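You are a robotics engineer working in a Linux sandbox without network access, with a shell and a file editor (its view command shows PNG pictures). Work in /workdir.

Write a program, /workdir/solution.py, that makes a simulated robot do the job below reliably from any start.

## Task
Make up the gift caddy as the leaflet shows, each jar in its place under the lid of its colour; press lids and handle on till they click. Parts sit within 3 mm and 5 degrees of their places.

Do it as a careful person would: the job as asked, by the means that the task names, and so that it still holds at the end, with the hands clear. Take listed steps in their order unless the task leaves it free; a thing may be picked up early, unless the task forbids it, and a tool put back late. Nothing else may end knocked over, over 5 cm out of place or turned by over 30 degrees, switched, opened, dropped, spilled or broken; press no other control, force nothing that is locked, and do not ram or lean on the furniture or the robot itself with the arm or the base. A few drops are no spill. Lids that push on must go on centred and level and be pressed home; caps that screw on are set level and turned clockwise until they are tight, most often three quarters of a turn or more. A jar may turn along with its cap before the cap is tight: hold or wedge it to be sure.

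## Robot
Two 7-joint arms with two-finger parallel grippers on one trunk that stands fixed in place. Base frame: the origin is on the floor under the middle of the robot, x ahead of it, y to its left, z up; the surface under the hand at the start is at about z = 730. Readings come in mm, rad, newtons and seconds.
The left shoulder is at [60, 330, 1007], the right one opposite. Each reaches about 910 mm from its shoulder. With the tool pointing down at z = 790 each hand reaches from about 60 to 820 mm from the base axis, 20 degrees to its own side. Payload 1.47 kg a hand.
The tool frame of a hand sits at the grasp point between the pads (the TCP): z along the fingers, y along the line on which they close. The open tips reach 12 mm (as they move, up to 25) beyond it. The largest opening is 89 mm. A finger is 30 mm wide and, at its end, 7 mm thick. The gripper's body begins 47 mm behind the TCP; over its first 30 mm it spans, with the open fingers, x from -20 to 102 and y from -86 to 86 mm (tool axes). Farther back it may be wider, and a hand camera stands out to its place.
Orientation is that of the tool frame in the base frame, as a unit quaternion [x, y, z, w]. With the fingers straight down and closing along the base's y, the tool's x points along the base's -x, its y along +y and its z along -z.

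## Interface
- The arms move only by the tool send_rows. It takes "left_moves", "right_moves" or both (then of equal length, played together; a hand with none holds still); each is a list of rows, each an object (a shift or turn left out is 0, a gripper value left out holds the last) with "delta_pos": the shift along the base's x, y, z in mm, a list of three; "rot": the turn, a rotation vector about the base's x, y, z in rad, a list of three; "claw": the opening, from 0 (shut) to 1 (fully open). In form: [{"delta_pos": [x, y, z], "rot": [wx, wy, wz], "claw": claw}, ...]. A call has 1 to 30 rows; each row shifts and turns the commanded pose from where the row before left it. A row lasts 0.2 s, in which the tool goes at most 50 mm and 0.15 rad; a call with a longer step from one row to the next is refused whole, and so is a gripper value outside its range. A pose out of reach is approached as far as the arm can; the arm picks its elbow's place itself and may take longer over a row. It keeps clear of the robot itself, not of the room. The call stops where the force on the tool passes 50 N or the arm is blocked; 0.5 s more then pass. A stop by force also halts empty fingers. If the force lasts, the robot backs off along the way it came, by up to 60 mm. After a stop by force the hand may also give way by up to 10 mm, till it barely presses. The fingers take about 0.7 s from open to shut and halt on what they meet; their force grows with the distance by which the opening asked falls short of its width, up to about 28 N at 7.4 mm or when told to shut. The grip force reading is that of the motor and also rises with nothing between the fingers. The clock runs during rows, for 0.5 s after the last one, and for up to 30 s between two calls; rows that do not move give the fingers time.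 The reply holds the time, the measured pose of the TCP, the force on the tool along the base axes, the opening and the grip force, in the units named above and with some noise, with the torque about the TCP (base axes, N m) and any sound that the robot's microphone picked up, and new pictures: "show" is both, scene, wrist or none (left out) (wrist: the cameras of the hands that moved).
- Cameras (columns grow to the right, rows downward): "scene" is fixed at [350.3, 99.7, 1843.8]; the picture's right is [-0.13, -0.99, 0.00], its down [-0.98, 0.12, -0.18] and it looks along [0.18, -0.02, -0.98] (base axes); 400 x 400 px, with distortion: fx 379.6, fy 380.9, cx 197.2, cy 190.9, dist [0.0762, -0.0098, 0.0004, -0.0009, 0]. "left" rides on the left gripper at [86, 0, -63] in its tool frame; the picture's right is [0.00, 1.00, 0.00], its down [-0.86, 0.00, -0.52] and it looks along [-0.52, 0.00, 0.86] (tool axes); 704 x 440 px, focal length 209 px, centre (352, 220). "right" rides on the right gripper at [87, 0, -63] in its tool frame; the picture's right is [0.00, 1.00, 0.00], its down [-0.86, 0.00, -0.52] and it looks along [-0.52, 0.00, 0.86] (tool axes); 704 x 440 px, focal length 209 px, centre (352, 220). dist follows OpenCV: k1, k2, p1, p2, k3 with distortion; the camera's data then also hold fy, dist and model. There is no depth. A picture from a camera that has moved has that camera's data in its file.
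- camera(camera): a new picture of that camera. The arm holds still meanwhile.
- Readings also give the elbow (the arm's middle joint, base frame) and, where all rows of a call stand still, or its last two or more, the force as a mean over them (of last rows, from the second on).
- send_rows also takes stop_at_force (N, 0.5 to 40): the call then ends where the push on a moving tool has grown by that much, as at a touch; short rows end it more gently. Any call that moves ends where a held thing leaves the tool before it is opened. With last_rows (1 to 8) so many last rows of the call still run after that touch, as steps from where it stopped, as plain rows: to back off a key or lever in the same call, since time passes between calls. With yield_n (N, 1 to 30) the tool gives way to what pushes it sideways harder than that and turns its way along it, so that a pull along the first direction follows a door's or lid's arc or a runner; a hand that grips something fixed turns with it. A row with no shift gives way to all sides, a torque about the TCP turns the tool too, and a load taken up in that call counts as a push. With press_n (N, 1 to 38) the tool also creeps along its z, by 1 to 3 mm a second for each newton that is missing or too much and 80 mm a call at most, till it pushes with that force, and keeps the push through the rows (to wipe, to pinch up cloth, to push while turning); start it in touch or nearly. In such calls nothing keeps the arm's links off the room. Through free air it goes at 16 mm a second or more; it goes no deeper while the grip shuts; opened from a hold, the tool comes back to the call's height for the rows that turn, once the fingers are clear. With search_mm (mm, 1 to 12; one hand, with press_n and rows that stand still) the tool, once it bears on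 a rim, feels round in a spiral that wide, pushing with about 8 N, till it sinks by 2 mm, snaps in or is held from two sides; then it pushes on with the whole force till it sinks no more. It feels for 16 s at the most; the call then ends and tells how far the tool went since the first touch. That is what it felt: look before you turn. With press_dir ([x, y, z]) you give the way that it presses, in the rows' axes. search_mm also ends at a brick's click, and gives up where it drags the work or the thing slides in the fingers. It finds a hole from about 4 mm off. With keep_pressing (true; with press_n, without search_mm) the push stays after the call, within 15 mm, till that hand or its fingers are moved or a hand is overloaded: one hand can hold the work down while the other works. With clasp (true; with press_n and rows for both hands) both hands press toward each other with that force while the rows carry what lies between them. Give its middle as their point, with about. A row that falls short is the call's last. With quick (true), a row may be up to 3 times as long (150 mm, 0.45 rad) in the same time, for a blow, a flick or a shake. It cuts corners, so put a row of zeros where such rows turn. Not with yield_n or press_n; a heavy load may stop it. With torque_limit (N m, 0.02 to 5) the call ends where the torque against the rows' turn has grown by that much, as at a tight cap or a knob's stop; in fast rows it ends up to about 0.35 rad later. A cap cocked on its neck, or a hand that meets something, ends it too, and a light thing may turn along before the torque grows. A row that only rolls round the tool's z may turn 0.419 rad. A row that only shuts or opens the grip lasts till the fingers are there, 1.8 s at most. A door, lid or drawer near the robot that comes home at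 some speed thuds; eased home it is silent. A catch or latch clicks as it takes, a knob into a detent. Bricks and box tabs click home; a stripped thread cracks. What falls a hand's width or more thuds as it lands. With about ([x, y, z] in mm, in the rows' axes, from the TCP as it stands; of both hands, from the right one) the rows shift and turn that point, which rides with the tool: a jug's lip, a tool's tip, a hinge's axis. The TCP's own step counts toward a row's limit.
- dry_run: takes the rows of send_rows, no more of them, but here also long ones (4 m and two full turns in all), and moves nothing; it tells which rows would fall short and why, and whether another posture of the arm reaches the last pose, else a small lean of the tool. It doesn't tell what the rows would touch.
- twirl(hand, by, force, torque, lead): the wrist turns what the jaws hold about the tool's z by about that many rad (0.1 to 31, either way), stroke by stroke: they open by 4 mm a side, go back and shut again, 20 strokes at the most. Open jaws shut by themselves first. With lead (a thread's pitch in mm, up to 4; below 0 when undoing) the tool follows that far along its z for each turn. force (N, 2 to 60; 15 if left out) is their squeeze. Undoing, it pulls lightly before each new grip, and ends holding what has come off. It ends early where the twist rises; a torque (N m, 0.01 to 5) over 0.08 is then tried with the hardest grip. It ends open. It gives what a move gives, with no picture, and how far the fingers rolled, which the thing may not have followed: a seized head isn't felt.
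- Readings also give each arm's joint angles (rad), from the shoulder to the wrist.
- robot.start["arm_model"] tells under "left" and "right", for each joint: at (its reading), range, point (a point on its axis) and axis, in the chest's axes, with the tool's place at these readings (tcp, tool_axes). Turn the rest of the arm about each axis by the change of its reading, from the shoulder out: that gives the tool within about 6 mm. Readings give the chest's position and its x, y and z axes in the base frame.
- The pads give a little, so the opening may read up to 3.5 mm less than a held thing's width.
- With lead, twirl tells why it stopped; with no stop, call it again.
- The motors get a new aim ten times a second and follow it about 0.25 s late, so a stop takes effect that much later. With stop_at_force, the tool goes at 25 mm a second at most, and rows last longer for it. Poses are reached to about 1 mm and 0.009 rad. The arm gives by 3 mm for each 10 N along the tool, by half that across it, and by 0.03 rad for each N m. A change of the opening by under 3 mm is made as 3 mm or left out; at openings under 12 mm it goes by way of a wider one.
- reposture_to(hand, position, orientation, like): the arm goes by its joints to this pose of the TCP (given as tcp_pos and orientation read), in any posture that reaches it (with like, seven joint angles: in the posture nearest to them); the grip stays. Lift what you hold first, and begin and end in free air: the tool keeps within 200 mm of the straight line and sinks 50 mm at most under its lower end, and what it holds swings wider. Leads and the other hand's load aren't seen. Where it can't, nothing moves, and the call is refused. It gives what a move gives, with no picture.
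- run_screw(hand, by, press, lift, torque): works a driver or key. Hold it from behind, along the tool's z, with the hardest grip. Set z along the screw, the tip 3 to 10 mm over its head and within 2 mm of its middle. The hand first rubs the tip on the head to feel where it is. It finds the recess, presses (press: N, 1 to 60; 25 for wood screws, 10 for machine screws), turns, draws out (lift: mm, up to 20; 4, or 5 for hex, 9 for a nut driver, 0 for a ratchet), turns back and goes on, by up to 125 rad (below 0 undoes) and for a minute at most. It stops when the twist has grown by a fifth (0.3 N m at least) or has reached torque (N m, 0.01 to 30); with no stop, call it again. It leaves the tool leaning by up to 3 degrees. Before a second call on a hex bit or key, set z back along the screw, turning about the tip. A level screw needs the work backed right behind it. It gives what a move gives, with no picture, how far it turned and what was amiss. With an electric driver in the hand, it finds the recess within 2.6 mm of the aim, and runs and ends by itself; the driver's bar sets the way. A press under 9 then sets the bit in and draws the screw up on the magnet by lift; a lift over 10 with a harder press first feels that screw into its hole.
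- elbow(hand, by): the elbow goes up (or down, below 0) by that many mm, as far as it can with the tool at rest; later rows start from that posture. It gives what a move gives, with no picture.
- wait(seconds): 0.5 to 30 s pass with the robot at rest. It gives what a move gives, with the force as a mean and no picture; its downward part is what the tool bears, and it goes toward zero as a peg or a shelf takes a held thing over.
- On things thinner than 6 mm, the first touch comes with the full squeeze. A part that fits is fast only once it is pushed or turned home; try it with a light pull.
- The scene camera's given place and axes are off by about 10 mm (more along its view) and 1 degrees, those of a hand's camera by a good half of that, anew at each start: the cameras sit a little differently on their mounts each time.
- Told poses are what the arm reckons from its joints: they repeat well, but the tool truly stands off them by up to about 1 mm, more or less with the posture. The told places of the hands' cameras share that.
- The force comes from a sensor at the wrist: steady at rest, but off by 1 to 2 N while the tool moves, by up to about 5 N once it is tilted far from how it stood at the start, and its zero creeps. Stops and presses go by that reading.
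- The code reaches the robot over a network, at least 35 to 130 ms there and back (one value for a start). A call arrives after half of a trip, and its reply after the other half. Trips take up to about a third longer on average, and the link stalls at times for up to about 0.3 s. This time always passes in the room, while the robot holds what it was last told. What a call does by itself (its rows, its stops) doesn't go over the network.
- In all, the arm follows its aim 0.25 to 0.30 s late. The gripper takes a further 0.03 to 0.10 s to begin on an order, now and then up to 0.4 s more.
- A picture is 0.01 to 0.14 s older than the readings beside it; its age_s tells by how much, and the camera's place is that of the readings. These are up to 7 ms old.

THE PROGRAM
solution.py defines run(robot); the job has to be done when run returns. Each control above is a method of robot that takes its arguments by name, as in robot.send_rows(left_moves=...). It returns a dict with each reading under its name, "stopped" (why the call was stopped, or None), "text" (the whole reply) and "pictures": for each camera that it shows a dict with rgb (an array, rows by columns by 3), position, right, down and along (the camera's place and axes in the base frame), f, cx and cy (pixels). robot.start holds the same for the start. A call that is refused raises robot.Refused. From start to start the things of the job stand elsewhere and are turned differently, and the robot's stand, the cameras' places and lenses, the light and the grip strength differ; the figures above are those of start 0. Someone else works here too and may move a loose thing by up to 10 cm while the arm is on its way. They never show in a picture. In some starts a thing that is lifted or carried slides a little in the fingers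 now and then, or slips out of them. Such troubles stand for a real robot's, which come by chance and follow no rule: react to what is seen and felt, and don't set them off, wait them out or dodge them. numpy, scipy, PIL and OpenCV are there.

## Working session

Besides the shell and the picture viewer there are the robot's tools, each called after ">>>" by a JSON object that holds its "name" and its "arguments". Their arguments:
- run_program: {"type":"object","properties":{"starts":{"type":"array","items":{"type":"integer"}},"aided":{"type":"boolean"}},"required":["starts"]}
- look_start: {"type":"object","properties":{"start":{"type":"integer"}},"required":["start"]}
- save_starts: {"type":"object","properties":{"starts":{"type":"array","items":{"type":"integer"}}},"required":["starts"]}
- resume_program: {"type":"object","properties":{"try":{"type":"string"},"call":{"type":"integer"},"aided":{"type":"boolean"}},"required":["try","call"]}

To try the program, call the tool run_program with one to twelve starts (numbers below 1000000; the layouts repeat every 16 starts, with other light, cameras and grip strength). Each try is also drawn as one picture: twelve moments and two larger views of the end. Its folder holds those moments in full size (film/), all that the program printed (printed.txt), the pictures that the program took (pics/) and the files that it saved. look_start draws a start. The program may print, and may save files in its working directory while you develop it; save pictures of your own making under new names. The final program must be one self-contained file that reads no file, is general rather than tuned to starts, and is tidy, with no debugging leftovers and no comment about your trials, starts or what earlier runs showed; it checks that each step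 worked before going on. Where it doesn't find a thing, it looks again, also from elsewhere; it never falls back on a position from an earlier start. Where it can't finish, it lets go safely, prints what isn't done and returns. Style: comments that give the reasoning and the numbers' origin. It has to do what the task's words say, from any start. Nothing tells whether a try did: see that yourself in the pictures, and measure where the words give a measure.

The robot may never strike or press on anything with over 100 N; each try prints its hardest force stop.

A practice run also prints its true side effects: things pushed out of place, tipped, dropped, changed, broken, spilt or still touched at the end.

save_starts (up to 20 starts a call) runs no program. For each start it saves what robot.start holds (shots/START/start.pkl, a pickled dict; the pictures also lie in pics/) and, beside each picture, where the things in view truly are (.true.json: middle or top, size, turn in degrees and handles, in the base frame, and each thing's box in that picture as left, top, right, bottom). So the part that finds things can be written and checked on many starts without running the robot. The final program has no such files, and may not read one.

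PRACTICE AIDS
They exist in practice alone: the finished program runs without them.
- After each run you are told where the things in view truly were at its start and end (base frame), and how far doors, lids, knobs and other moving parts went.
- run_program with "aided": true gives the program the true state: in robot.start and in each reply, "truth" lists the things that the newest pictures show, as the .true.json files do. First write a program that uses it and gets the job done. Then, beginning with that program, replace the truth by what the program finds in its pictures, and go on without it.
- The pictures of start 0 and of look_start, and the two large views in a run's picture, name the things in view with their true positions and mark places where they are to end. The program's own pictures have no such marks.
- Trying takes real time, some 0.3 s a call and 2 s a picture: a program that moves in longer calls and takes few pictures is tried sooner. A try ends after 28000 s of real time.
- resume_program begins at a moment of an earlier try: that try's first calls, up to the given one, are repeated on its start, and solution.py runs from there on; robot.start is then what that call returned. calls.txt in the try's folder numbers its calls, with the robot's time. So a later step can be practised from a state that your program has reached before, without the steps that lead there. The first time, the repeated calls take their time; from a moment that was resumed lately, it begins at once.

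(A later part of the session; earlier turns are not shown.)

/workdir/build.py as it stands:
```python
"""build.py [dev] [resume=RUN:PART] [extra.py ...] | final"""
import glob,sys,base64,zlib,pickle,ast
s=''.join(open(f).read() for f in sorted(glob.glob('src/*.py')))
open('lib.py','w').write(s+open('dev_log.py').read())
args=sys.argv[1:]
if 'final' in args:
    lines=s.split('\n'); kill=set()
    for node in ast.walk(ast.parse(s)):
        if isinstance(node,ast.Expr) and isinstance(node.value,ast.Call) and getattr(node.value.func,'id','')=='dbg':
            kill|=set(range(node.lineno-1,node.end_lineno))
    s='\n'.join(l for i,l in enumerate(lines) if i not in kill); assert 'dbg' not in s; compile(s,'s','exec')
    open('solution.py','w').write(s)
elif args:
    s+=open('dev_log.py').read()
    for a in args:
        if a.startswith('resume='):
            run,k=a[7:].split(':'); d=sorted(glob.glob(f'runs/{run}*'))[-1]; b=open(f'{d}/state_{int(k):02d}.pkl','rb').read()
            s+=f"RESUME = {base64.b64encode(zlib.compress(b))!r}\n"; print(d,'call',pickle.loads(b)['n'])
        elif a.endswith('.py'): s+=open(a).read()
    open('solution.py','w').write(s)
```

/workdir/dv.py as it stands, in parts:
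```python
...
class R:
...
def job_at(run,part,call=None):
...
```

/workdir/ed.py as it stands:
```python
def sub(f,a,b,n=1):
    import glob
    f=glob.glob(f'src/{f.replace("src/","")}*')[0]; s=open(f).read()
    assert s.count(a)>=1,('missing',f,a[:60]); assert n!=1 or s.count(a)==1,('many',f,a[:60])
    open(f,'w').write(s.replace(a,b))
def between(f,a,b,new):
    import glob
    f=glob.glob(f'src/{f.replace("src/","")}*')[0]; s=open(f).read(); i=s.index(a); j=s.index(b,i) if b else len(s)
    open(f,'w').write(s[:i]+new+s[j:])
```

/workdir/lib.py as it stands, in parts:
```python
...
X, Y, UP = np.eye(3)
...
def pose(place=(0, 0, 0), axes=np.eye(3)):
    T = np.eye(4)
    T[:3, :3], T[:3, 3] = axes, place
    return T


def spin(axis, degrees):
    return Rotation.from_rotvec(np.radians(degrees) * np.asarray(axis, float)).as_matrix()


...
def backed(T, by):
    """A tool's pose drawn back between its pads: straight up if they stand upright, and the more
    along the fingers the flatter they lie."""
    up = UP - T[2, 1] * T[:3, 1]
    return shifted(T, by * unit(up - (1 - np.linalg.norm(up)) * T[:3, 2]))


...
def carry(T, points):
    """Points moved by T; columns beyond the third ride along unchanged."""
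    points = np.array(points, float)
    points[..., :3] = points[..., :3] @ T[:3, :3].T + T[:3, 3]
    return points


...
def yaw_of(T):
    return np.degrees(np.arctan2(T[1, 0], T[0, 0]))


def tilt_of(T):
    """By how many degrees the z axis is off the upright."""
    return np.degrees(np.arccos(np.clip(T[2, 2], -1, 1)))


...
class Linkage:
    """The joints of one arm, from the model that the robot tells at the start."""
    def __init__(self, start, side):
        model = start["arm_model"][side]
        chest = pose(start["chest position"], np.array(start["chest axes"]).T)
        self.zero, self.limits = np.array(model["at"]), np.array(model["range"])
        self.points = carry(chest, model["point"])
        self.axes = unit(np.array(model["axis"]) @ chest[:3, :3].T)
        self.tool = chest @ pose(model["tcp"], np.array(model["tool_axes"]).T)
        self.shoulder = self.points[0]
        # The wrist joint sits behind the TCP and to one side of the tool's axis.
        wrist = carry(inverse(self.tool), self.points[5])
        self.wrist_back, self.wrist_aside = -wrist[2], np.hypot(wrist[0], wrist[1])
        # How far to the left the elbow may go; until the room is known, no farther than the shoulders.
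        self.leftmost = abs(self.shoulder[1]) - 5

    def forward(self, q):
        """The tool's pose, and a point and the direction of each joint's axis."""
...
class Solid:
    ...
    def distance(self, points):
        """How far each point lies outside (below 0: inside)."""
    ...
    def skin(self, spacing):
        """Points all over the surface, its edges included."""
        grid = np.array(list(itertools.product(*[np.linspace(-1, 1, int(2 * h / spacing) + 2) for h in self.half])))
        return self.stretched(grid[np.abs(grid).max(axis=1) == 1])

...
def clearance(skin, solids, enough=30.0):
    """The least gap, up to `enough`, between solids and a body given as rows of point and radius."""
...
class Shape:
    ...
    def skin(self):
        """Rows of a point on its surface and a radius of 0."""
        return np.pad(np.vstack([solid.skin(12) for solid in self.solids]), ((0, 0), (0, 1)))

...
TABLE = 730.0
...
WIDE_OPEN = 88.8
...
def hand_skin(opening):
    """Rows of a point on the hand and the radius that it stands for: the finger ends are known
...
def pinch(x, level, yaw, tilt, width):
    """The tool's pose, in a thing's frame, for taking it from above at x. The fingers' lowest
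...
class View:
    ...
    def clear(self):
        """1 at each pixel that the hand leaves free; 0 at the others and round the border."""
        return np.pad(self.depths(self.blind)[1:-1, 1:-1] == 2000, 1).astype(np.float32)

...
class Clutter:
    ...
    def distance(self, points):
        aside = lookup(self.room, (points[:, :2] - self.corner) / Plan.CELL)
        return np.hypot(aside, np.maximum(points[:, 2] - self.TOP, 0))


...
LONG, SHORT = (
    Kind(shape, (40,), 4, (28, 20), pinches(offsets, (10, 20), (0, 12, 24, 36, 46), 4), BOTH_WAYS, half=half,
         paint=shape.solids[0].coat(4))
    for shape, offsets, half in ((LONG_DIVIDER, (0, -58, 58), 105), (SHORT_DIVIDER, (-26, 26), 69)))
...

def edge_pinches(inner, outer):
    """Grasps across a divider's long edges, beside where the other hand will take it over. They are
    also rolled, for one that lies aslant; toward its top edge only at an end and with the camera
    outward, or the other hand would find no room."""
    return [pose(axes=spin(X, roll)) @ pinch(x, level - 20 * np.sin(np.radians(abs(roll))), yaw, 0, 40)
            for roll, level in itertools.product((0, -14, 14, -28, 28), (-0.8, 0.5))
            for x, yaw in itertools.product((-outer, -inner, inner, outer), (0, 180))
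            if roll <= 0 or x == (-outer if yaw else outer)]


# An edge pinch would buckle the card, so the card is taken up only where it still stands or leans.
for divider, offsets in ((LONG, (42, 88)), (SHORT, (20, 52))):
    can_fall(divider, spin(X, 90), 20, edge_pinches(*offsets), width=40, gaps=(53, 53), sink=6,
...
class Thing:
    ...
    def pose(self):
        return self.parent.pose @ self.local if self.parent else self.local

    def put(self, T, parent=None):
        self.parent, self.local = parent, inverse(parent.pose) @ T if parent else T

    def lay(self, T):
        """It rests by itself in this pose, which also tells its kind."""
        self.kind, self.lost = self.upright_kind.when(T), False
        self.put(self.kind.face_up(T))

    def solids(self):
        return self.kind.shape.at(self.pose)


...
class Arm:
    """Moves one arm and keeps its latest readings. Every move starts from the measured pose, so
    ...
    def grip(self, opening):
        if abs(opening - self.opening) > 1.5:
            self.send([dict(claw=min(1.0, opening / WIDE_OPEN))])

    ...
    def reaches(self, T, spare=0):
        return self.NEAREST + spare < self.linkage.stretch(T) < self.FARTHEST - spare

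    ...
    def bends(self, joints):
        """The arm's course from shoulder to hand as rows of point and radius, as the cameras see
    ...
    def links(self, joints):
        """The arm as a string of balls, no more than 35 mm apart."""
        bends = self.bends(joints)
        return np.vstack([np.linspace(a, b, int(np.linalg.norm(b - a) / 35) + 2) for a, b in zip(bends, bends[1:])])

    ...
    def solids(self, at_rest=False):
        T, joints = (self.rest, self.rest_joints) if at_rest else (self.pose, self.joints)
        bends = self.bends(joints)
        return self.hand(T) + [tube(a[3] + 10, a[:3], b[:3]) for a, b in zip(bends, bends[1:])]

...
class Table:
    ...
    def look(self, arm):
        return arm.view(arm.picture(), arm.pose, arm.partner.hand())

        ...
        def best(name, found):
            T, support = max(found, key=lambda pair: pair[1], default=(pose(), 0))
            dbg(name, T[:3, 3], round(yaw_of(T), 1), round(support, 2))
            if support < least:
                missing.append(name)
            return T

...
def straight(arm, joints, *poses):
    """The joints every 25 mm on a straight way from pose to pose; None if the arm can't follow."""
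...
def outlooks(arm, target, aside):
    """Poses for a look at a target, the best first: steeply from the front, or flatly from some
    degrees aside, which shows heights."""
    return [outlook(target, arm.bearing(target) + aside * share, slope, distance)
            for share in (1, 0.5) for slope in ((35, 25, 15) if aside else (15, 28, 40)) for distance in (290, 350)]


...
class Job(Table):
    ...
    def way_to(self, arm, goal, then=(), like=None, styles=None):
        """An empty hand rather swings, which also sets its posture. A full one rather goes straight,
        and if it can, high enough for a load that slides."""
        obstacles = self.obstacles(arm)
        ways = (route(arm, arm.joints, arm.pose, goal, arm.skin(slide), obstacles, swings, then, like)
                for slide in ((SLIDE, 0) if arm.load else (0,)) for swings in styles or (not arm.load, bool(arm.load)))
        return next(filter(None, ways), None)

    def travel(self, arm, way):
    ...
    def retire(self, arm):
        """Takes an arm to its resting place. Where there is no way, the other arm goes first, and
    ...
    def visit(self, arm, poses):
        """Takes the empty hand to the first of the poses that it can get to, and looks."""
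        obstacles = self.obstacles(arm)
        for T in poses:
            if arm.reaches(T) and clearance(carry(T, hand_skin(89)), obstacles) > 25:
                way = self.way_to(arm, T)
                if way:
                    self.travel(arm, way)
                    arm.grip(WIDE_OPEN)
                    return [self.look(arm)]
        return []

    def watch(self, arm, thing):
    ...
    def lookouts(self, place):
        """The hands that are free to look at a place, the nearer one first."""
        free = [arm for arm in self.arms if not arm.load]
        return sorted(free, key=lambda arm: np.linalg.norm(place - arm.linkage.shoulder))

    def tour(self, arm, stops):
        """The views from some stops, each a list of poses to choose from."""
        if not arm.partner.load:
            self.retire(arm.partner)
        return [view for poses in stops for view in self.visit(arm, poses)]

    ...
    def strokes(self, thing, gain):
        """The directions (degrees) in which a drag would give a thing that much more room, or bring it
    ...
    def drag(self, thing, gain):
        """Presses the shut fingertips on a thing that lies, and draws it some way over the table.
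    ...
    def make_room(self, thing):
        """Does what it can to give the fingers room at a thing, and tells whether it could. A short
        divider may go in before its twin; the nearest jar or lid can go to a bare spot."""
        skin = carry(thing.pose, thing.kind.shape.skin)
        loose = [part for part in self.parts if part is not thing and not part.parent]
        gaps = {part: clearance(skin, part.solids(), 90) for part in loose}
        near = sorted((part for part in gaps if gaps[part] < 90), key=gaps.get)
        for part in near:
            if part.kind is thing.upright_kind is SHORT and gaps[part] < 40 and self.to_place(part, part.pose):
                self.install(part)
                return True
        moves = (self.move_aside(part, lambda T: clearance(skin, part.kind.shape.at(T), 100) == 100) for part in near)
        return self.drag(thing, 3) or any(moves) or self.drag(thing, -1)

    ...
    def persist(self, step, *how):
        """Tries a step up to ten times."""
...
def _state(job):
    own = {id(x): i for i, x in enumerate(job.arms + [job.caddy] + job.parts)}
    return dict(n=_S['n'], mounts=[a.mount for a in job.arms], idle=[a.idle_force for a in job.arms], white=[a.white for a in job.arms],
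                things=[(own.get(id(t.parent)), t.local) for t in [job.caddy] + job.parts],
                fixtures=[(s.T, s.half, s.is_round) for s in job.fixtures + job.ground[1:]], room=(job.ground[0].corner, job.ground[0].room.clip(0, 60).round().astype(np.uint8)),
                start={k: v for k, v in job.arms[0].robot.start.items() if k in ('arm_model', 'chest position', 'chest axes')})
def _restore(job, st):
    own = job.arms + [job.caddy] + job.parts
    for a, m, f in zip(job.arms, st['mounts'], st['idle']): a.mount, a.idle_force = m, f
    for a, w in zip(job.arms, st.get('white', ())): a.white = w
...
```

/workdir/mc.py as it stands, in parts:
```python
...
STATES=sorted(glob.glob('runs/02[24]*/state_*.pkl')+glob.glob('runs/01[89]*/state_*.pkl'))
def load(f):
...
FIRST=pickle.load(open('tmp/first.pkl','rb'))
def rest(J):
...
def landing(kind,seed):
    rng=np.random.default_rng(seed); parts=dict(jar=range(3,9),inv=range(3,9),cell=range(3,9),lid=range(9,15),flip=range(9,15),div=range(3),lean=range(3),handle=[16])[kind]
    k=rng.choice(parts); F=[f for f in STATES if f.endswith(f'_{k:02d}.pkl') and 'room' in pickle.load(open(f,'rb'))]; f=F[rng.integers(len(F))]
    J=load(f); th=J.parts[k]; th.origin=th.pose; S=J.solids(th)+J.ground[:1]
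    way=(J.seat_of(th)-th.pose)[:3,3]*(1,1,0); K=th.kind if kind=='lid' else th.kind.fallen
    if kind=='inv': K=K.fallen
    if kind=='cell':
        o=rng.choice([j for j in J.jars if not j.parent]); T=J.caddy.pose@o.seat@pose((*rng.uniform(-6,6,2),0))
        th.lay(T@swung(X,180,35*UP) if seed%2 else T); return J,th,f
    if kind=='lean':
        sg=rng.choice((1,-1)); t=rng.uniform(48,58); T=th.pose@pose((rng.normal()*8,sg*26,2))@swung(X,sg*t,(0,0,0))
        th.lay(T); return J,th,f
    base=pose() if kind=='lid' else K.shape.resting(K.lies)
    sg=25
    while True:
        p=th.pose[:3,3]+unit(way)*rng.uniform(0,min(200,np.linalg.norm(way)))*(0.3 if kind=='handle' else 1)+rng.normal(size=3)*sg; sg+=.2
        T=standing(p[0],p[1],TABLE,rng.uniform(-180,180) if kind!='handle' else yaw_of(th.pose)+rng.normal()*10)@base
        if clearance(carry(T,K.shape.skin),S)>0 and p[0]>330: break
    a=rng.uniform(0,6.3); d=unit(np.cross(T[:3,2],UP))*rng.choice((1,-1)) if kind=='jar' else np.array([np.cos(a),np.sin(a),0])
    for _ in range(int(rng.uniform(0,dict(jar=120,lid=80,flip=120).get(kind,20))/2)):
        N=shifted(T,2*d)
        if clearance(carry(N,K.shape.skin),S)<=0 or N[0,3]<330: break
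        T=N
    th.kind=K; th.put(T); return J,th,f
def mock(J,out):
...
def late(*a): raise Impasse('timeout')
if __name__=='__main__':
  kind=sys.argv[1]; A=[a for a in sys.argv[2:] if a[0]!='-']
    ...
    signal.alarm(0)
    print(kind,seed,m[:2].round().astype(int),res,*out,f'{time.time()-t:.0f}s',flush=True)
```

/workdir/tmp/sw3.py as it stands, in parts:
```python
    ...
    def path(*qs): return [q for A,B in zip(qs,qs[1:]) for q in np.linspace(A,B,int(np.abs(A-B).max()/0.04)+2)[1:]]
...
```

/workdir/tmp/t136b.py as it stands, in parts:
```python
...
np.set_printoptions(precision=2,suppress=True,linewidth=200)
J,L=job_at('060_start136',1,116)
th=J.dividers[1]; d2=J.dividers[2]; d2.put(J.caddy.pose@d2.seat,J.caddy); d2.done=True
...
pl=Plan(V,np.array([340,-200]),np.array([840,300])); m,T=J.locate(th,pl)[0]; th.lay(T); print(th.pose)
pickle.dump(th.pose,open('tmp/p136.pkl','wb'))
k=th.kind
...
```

```bash
cd /workdir && export PYTHONPATH=.:$PYTHONPATH; cat > tmp/mc_rack.py <<'E'
"""dividers that land on the rack: is there a grasp (direct or for moving aside)?"""
from mc import *
def heights(S,P):
    h=np.full(len(P),TABLE)
    for s in S:
        top=s.skin(200)[:,2].max()
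        if top>TABLE+80: continue
        ins=s.distance(np.c_[P[:,:2],np.full(len(P),top-1)])<=0; h=np.where(ins,np.maximum(h,top),h)
    return h
def land(seed):
    rng=np.random.default_rng(seed); k=rng.choice([0,1,1,2]); F=[f for f in STATES if f.endswith(f'_{k:02d}.pkl') and 'room' in pickle.load(open(f,'rb'))]
    J=load(F[rng.integers(len(F))]); th=J.parts[k]; th.origin=o=th.pose
    S=[s for s in J.solids(th) if np.linalg.norm(s.T[:2,3]-o[:2,3])<260 and s.reach<200]; half=th.kind.half
    G=np.array([(x,y,0) for x in np.linspace(-half,half,36) for y in np.linspace(-20,20,9)])
    for _ in range(999):
        c=o[:3,3]+(rng.uniform(-20,60),rng.normal()*20,0); yaw=yaw_of(o)+rng.uniform(-100,100)*(k>0)+rng.normal()*15; best=None
        for r,p in itertools.product(range(-32,33,2),range(-14,15,2)):
            Rm=spin(UP,yaw)@spin(Y,p)@spin(X,r); P=G@Rm.T+c*(1,1,0)
            if best is None and heights(S,P).max()>TABLE+20: break
            z=(heights(S,P)-P[:,2]).max()
            if best is None or z<best[0]-1e-6: best=z,Rm
        if best and best[0]<TABLE+20:
            z,Rm=best; A=Rm@spin(X,rng.choice((90,-90))); m=np.r_[c[:2],z]+2*Rm[:,2]
            return J,th,pose(m-A@(20*UP),A)
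if __name__=='__main__':
    for seed in range(int(sys.argv[1]),int(sys.argv[2])):
        f=f'tmp/land_{seed}.pkl'; J,th,T=land(seed) if not os.path.exists(f) else (None,)*3
        if J: pickle.dump((J.parts.index(th),lib._state(J),T),open(f,'wb'))
        k,st,T=pickle.load(open(f,'rb')); r=R(); r.start=dict(FIRST,**st['start']); J=Job(r); lib._restore(J,st); rest(J); th=J.parts[k]; th.origin=th.pose; th.lay(T)
        out=[]; mock(J,out); t=time.time(); J.drag=lambda *a:False; signal.signal(signal.SIGALRM,late); signal.alarm(200)
        try: J.persist(J.install,th); res='ok'
        except Trouble as e: res='FAIL '+str(e)[:20]
        signal.alarm(0); print(seed,k,'tilt',round(tilt_of(T)),'pitch',round(np.degrees(np.arcsin(T[2,0]))),'z',round(carry(T,20*UP)[2]-TABLE),res,*out,f'{time.time()-t:.0f}s',flush=True)
E
python build.py; (timeout 560 python tmp/mc_rack.py 0 25 > tmp/r0.txt 2>&1 & timeout 560 python tmp/mc_rack.py 25 50 > tmp/r1.txt 2>&1; wait); cat tmp/r0.txt tmp/r1.txt | cut -c1-150
```

```text
0 2 tilt 88 pitch 4 z 12 ok take:secl4 over:secr36 3s
1 1 tilt 90 pitch 0 z 20 ok take:firl0 over:firr46 4s
2 2 tilt 118 pitch 0 z 15 ok take:secl0 over:secr36 3s
3 2 tilt 90 pitch 0 z 20 ok take:secl0 over:secr24 3s
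4 1 tilt 90 pitch 0 z 20 ok take:firl0 over:firr36 3s
5 1 tilt 92 pitch 0 z 21 ok take:firl2 over:firr36 3s
6 1 tilt 90 pitch 0 z 20 ok take:firr0 over:firl12 3s
7 2 tilt 96 pitch 6 z 14 ok take:secl8 over:secr36 3s
8 1 tilt 90 pitch 0 z 20 ok take:firr0 over:firl12 2s
9 1 tilt 90 pitch 0 z 20 ok take:firl0 over:firr36 3s
10 2 tilt 90 pitch 0 z 6 ok take:secl0 over:secr12 3s
11 0 tilt 62 pitch 2 z 15 FAIL no hand can set the  take:blul0 6s
12 1 tilt 90 pitch 0 z 20 ok take:firr14 over:firl0 3s
13 2 tilt 90 pitch 0 z 20 ok take:secl0 over:secr24 3s
14 0 tilt 90 pitch 0 z 20 ok take:lonl0 over:lonr46 4s
15 2 tilt 68 pitch 2 z 15 ok take:secr22 over:secl12 3s
16 1 tilt 90 pitch 0 z 20 ok take:firr0 over:firl12 3s
17 1 tilt 90 pitch 0 z 20 ok take:firl0 over:firr36 3s
18 2 tilt 90 pitch 0 z 20 ok take:secl0 over:secr36 2s
19 1 tilt 90 pitch 0 z 20 ok take:firl0 over:firr36 3s
20 2 tilt 90 pitch 0 z 20 ok take:secl0 over:secr24 3s
21 1 tilt 90 pitch 0 z 20 ok take:firr0 over:firl12 3s
22 2 tilt 80 pitch 8 z 17 ok take:secl13 over:secr12 3s
23 0 tilt 120 pitch 0 z 12 FAIL no hand can set the  take:grer0 take:blul0 take:blur8 take:oral15 36s
24 1 tilt 90 pitch 0 z 20 ok take:firr0 over:firl12 2s
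25 1 tilt 90 pitch 0 z 20 ok take:firl0 over:firr36 3s
26 2 tilt 114 pitch 0 z 14 ok take:secr24 over:secl12 3s
27 0 tilt 90 pitch 0 z 20 ok take:lonl0 take:lonr0 over:lonl12 7s
28 1 tilt 86 pitch 8 z 19 ok take:firl9 over:firr36 11s
29 2 tilt 90 pitch 0 z 20 ok take:secl0 over:secr12 3s
30 0 tilt 58 pitch 2 z 19 ok take:lonl22 2s
31 1 tilt 90 pitch 0 z 20 ok take:firl0 over:firr36 3s
32 2 tilt 90 pitch 0 z 20 ok take:secl0 over:secr36 3s
33 2 tilt 78 pitch -4 z 13 ok take:secr13 over:secl12 3s
34 0 tilt 90 pitch 0 z 20 ok take:lonr0 over:lonl12 4s
35 0 tilt 90 pitch 0 z 20 ok take:lonl0 over:lonr46 14s
36 1 tilt 90 pitch 0 z 20 ok take:firl0 take:firr0 over:firl12 4s
37 0 tilt 114 pitch -4 z 18 ok take:lonl6 over:lonr46 4s
38 0 tilt 90 pitch 0 z 20 ok take:lonl0 take:lonr0 over:lonl12 7s
39 2 tilt 60 pitch -2 z 18 ok take:secl24 2s
40 1 tilt 90 pitch 0 z 6 FAIL no hand can set the  take:secl0 11s
41 1 tilt 94 pitch -8 z 13 ok take:firr9 over:firl12 3s
42 0 tilt 58 pitch -2 z 17 FAIL no hand can set the  take:redl0 17s
43 1 tilt 90 pitch 0 z 20 ok take:firl0 over:firr46 3s
44 1 tilt 90 pitch 0 z 20 ok take:firr0 over:firl12 2s
45 2 tilt 58 pitch 2 z 18 ok take:secl22 2s
46 1 tilt 90 pitch 0 z 20 ok take:firl0 over:firr36 3s
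47 0 tilt 90 pitch 0 z 20 ok take:lonl0 over:lonr46 3s
48 0 tilt 90 pitch 0 z 20 FAIL no hand can set the  take:redr0 take:blul0 take:oral0 38s
49 0 tilt 90 pitch 0 z 20 ok take:lonl0 over:lonr46 3s
```

```bash
cd /workdir && export PYTHONPATH=.:$PYTHONPATH; cat > tmp/t136c.py <<'E'
from mc import *
def cases():
    J,L=job_at('060_start136',1,116); th=J.dividers[1]; d2=J.dividers[2]; d2.put(J.caddy.pose@d2.seat,J.caddy); d2.done=True; rest(J); th.origin=th.pose
    th.lay(pickle.load(open('tmp/p136.pkl','rb'))); yield 136,J,th
    for seed in (11,23,40,42,48):
        k,st,T=pickle.load(open(f'tmp/land_{seed}.pkl','rb')); r=R(); r.start=dict(FIRST,**st['start']); J=Job(r); lib._restore(J,st); rest(J); th=J.parts[k]; th.origin=th.pose; th.lay(T); yield seed,J,th
if __name__=='__main__':
  for seed,J,th in cases():
    k=th.kind; obs=J.solids(th)[:]+J.ground; obs=[o for o in obs if o is not J.ground[0] and o.distance(th.pose[None,:3,3])[0]<250]+J.ground[:1]
    for gap in (53,48):
        ok=[]
        for roll,level,x,yaw in itertools.product(range(-28,29,7),(-0.8,0.5),np.linspace(-1,1,7)*(k.half-17),(0,180)):
            g=pose(20*UP,k.lies.T)@pose(axes=spin(X,roll))@pinch(x,level-20*np.sin(np.radians(abs(roll))),yaw,0,40); T=th.pose@g
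            c=min(clearance(carry(backed(T,h),hand_skin(gap)),obs,12) for h in (0,15))
            if c>1.1: ok.append((roll,level,round(x),yaw,round(float(c),1)))
        print(seed,gap,len(ok),ok[:8])
    print('  strokes',[(round(y),) for y,_ in J.strokes(th,-1)][::3],[(round(y),) for y,_ in J.strokes(th,-30)][::3])
E
python tmp/t136c.py
```

```text
136 53 8 [(0, -0.8, 35, 0, 1.9), (0, -0.8, 35, 180, 1.9), (0, 0.5, 35, 0, 3.1), (0, 0.5, 35, 180, 3.1), (7, -0.8, 35, 0, 1.3), (7, -0.8, 35, 180, 1.3), (7, 0.5, 35, 0, 2.5), (7, 0.5, 35, 180, 2.5)]
136 48 6 [(0, -0.8, 35, 0, 2.0), (0, -0.8, 35, 180, 2.0), (0, 0.5, 35, 0, 2.9), (0, 0.5, 35, 180, 2.9), (7, 0.5, 35, 0, 1.2), (7, 0.5, 35, 180, 1.2)]
  strokes [(148,), (168,)] [(148,), (168,), (128,), (108,), (188,)]
11 53 4 [(28, -0.8, -88, 0, 3.0), (28, -0.8, -88, 180, 3.0), (28, 0.5, -88, 0, 3.7), (28, 0.5, -88, 180, 3.7)]
11 48 10 [(21, 0.5, -88, 0, 2.0), (21, 0.5, -88, 180, 2.0), (28, -0.8, -88, 0, 2.2), (28, -0.8, -88, 180, 2.2), (28, -0.8, -59, 0, 2.4), (28, -0.8, -59, 180, 2.4), (28, 0.5, -88, 0, 3.5), (28, 0.5, -88, 180, 3.5)]
  strokes [(66,), (86,), (-74,), (46,), (-94,)] [(66,), (86,), (-74,), (46,), (-94,)]
23 53 0 []
23 48 0 []
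  strokes [(96,), (276,)] [(96,), (276,), (436,), (116,), (256,)]
40 53 0 []
40 48 0 []
  strokes [] [(166,), (506,), (366,), (346,), (386,)]
42 53 4 [(28, -0.8, -88, 0, 3.5), (28, -0.8, -88, 180, 3.5), (28, 0.5, -88, 0, 4.1), (28, 0.5, -88, 180, 4.1)]
42 48 8 [(21, -0.8, -88, 0, 2.0), (21, -0.8, -88, 180, 2.0), (21, 0.5, -88, 0, 1.7), (21, 0.5, -88, 180, 1.7), (28, -0.8, -88, 0, 5.7), (28, -0.8, -88, 180, 5.7), (28, 0.5, -88, 0, 6.0), (28, 0.5, -88, 180, 6.0)]
  strokes [(-89,), (91,)] [(-89,), (91,), (71,), (-69,), (51,)]
48 53 0 []
48 48 0 []
  strokes [(109,), (89,), (249,), (269,), (129,)] [(109,), (89,), (249,), (269,), (129,)]
```

```bash
cd /workdir && export PYTHONPATH=.:$PYTHONPATH; cat > tmp/e7.py <<'E'
from ed import *
sub('20','''        self.points = carry(chest, model["point"])
''','''        # Bent farther, the elbow brings the wrist so near the shoulder that the robot swings it aside by itself.
        self.limits[3, 1] = 2.95
        self.points = carry(chest, model["point"])
''')
sub('65','''def edge_pinches(inner, outer):''','''def edge_pinches(*offsets):''')
sub('65','''            for x, yaw in itertools.product((-outer, -inner, inner, outer), (0, 180))
            if roll <= 0 or x == (-outer if yaw else outer)]''','''            for x, yaw in itertools.product(np.r_[offsets, np.negative(offsets)], (0, 180))
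            if roll <= 0 or x == max(offsets) * (-1 if yaw else 1)]''')
sub('65','((LONG, (42, 88)), (SHORT, (20, 52)))','((LONG, (42, 65, 88)), (SHORT, (20, 36, 52)))')
sub('90','''        return self.drag(thing, 3) or any(moves) or self.drag(thing, -1)''','''        # At the last, a drag that runs into something on its way may still shift it to a better spot.
        return self.drag(thing, 3) or any(moves) or self.drag(thing, -30)''')
sub('90','''        """Takes the empty hand to the first of the poses that it can get to, and looks."""
        obstacles = self.obstacles(arm)
        for T in poses:
            if arm.reaches(T) and clearance(carry(T, hand_skin(89)), obstacles) > 25:
                way = self.way_to(arm, T)
                if way:
                    self.travel(arm, way)
                    arm.grip(WIDE_OPEN)
                    return [self.look(arm)]
        return []
''','''        """Takes the empty hand to the first of the poses that it can get to, and looks. If it is
        stopped on the way, it does without that look rather than try the same way again."""
        obstacles = self.obstacles(arm)
        ways = (self.way_to(arm, T) for T in poses
                if arm.reaches(T) and clearance(carry(T, hand_skin(89)), obstacles) > 25)
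        try:
            self.travel(arm, next(filter(None, ways), None))
        except Trouble:
            return []
        arm.grip(WIDE_OPEN)
        return [self.look(arm)]
''')
E
python tmp/e7.py; python build.py; cat > tmp/t136d.py <<'E'
import sys; sys.path.insert(0,'tmp')
from t136c import *
seed,J,th=next(cases()); out=[]; mock(J,out); J.persist(J.install,th); print(out)
E
python tmp/t136d.py
cat > tmp/t143b.py <<'E'
"""looks at places near the front edge: which routes are planned, how far does the elbow bend"""
from mc import *
np.set_printoptions(precision=2,suppress=True,linewidth=200)
J,L=job_at('060_start143',6,137); rest(J); out=[]; mock(J,out); th=J.jars[3]
for a in J.arms:
    def move(*g,a=a,m=a.move,**k):
        w=straight(a,a.joints,a.pose,*g)
        if w: w=np.array(w); rec.append((w[:,3].max(),max(a.links(q)[:,1].max() for q in w),min(a.linkage.forward(q)[1][3,0] for q in w)))
        return m(*g,**k)
    a.move=move
J.look=lambda a:1
for x,y in itertools.product((230,280,330,380,450),(0,100,182,300,400)):
    rest(J); rec=[(0,0,0)]; p=np.array([x,y,765.]); arm=J.lookouts(p)[0]; out.clear()
    n=[len(J.tour(arm,[outlooks(arm,p,s) for s in (0,-50,50)])) for _ in range(2)]; J.retire(arm)
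    rec=np.array(rec); print(x,y,arm.side,n,rec[:,0].max().round(2),rec[:,1].max().round(),rec[:,2].min().round(),out)
E
python tmp/t143b.py
```

```text
['take:firl20', 'over:firr36']
230 0 left [2, 2] 2.82 377.0 -237.0 []
230 100 left [1, 1] 2.8 450.0 -116.0 []
230 182 left [1, 2] 2.83 441.0 -164.0 []
230 300 left [1, 1] 2.8 427.0 -237.0 []
230 400 left [1, 1] 2.8 379.0 -164.0 []
280 0 left [2, 3] 2.89 417.0 -237.0 []
280 100 left [2, 2] 2.85 457.0 -231.0 []
280 182 left [2, 2] 2.86 428.0 -230.0 []
280 300 left [1, 1] 2.81 432.0 -136.0 []
280 400 left [1, 1] 2.83 379.0 -163.0 []
330 0 left [2, 3] 2.85 375.0 -237.0 []
330 100 left [2, 2] 2.88 454.0 -230.0 []
330 182 left [2, 2] 2.9 424.0 -235.0 []
330 300 left [1, 1] 2.81 432.0 -136.0 []
330 400 left [1, 1] 2.84 379.0 -155.0 []
380 0 left [3, 3] 2.82 379.0 -166.0 []
380 100 left [3, 2] 2.84 453.0 -218.0 []
380 182 left [2, 2] 2.78 421.0 -116.0 []
380 300 left [1, 1] 2.78 428.0 -128.0 []
380 400 left [1, 1] 2.82 378.0 -132.0 []
450 0 left [3, 3] 2.71 375.0 -123.0 []
450 100 left [3, 3] 2.73 449.0 -176.0 []
450 182 left [3, 2] 2.8 417.0 -187.0 []
450 300 left [2, 2] 2.88 398.0 -205.0 []
450 400 left [2, 2] 2.87 406.0 -197.0 []
```

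```bash
cd /workdir && export PYTHONPATH=.:$PYTHONPATH; diff -ru old/src_054 src | grep -c '^[+-]'; grep -n "limits\[3" src/20*; cat > tmp/wallgap.py <<'E'
import pickle,glob,numpy as np,collections
from lib import *
import lib
np.set_printoptions(precision=2,suppress=True,linewidth=200)
M=pickle.load(open('tmp/moves.pkl','rb')); W={}; A={}; res=[]
class R: pass
for d,i,n,kw,prev,r,start in M:
    if kw.get('hand')!='left' and 'left_moves' not in kw: continue
    if d not in W:
        f=sorted(glob.glob(d+'/state_*')); W[d]=None
        if f: T,h,_=pickle.load(open(f[0],'rb'))['fixtures'][-2]; W[d]=T[1,3]-h[1]
        a=Arm.__new__(Arm); a.sign=1; a.linkage=Linkage(start,'left'); A[d]=a
    if W[d] is None or d[5:8]<'031': continue
    a=A[d]; q0,q1=np.array(prev['left_joint angles']),np.array(r['left_joint angles'])
    qs=np.linspace(q0,q1,10)[1:] if n=='reposture_to' else [q1]
    B=np.array([a.bends(q) for q in qs]); G=W[d]-(B[:,:,1]+B[:,:,3]); k=np.unravel_index(G.argmin(),G.shape)
    res.append((G.min(),d[5:],i,n[:4],int(k[1]),r['left_tcp_pos'],(r['stopped'] or '')[-90:-50]))
res.sort(key=lambda x:x[0]); seen=collections.Counter()
for x in res:
    seen[x[1]]+=1
    if seen[x[1]]<=1 and x[0]<30: print(round(x[0]),*x[1:])
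print(len(seen))
E
python tmp/wallgap.py
```

```text
58
13:        self.limits[3, 1] = 2.95
-12 032_start52 3 repo 2 [443.0, 264.0, 961.3] arm was blocked (forearm on something ou
-8 060_start143 252 send 2 [321.7, 310.5, 959.2] arm was blocked (forearm on something ou
-5 032_start48 1 repo 2 [431.7, 264.2, 1007.8] 
-3 032_start47 1 repo 2 [446.5, 291.2, 1005.4] 
-2 032_start54 1 repo 2 [393.5, 229.3, 1063.2] 
-1 032_start50 1 repo 2 [462.5, 213.3, 1009.0] 
-1 048_start113 223 send 6 [660.3, 457.6, 839.2] 
1 032_start51 1 repo 2 [387.7, 238.1, 1065.7] 
1 032_start55 317 send 8 [602.6, 286.3, 847.5] 
2 031_start38 1 repo 2 [400.6, 218.9, 1061.7] 
5 031_start40 1 repo 2 [393.2, 230.4, 1065.1] 
5 060_start146 137 repo 2 [680.5, 279.5, 842.0] 
7 031_start43 1 repo 2 [454.8, 281.1, 996.8] 
7 043_start5 223 repo 2 [350.2, 320.1, 980.3] 
8 032_start46 157 repo 8 [348.2, 371.0, 934.1] 
8 060_start148 376 repo 2 [349.8, 319.9, 979.8] 
12 042_start5 1 repo 2 [499.8, 143.8, 1015.6] 
14 060_start147 1 repo 2 [500.1, 143.4, 1015.6] 
15 048_start108 1 repo 2 [499.9, 143.8, 1015.9] 
16 032_start56 1 repo 2 [386.8, 240.5, 1062.7] 
18 060_start131 121 repo 2 [299.8, 241.0, 1017.4] 
19 031_start42 1 repo 2 [393.9, 237.3, 1026.4] 
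19 042_start3 161 send 2 [564.9, 397.9, 772.6] 
19 060_start150 113 send 8 [439.9, 421.6, 844.0] 
20 060_start149 1 repo 2 [499.5, 143.3, 1016.2] 
22 042_start8 1 repo 2 [499.8, 144.0, 1016.0] 
22 045_start94 1 repo 2 [500.0, 144.1, 1015.7] 
22 046_start94 1 repo 2 [500.0, 144.1, 1015.7] 
23 032_start49 128 send 2 [727.6, 438.6, 798.7] 
23 060_start145 113 send 2 [726.9, 437.9, 798.7] 
24 031_start39 102 send 6 [856.2, 456.0, 798.8] 
25 060_start136 1 repo 2 [500.1, 143.3, 1015.8] 
26 032_start53 115 send 6 [722.0, 422.3, 842.6] 
26 056_start136 46 send 2 [693.0, 391.4, 797.8] 
27 055_start136 1 repo 2 [500.1, 143.3, 1015.8] 
28 055_start140 149 send 8 [461.0, 353.3, 934.6] 
29 060_start140 139 repo 8 [461.4, 353.4, 935.3] 
52
```

```bash
cd /workdir && python build.py dev && cp -r src old/src_061
```

```text
(no output)
```

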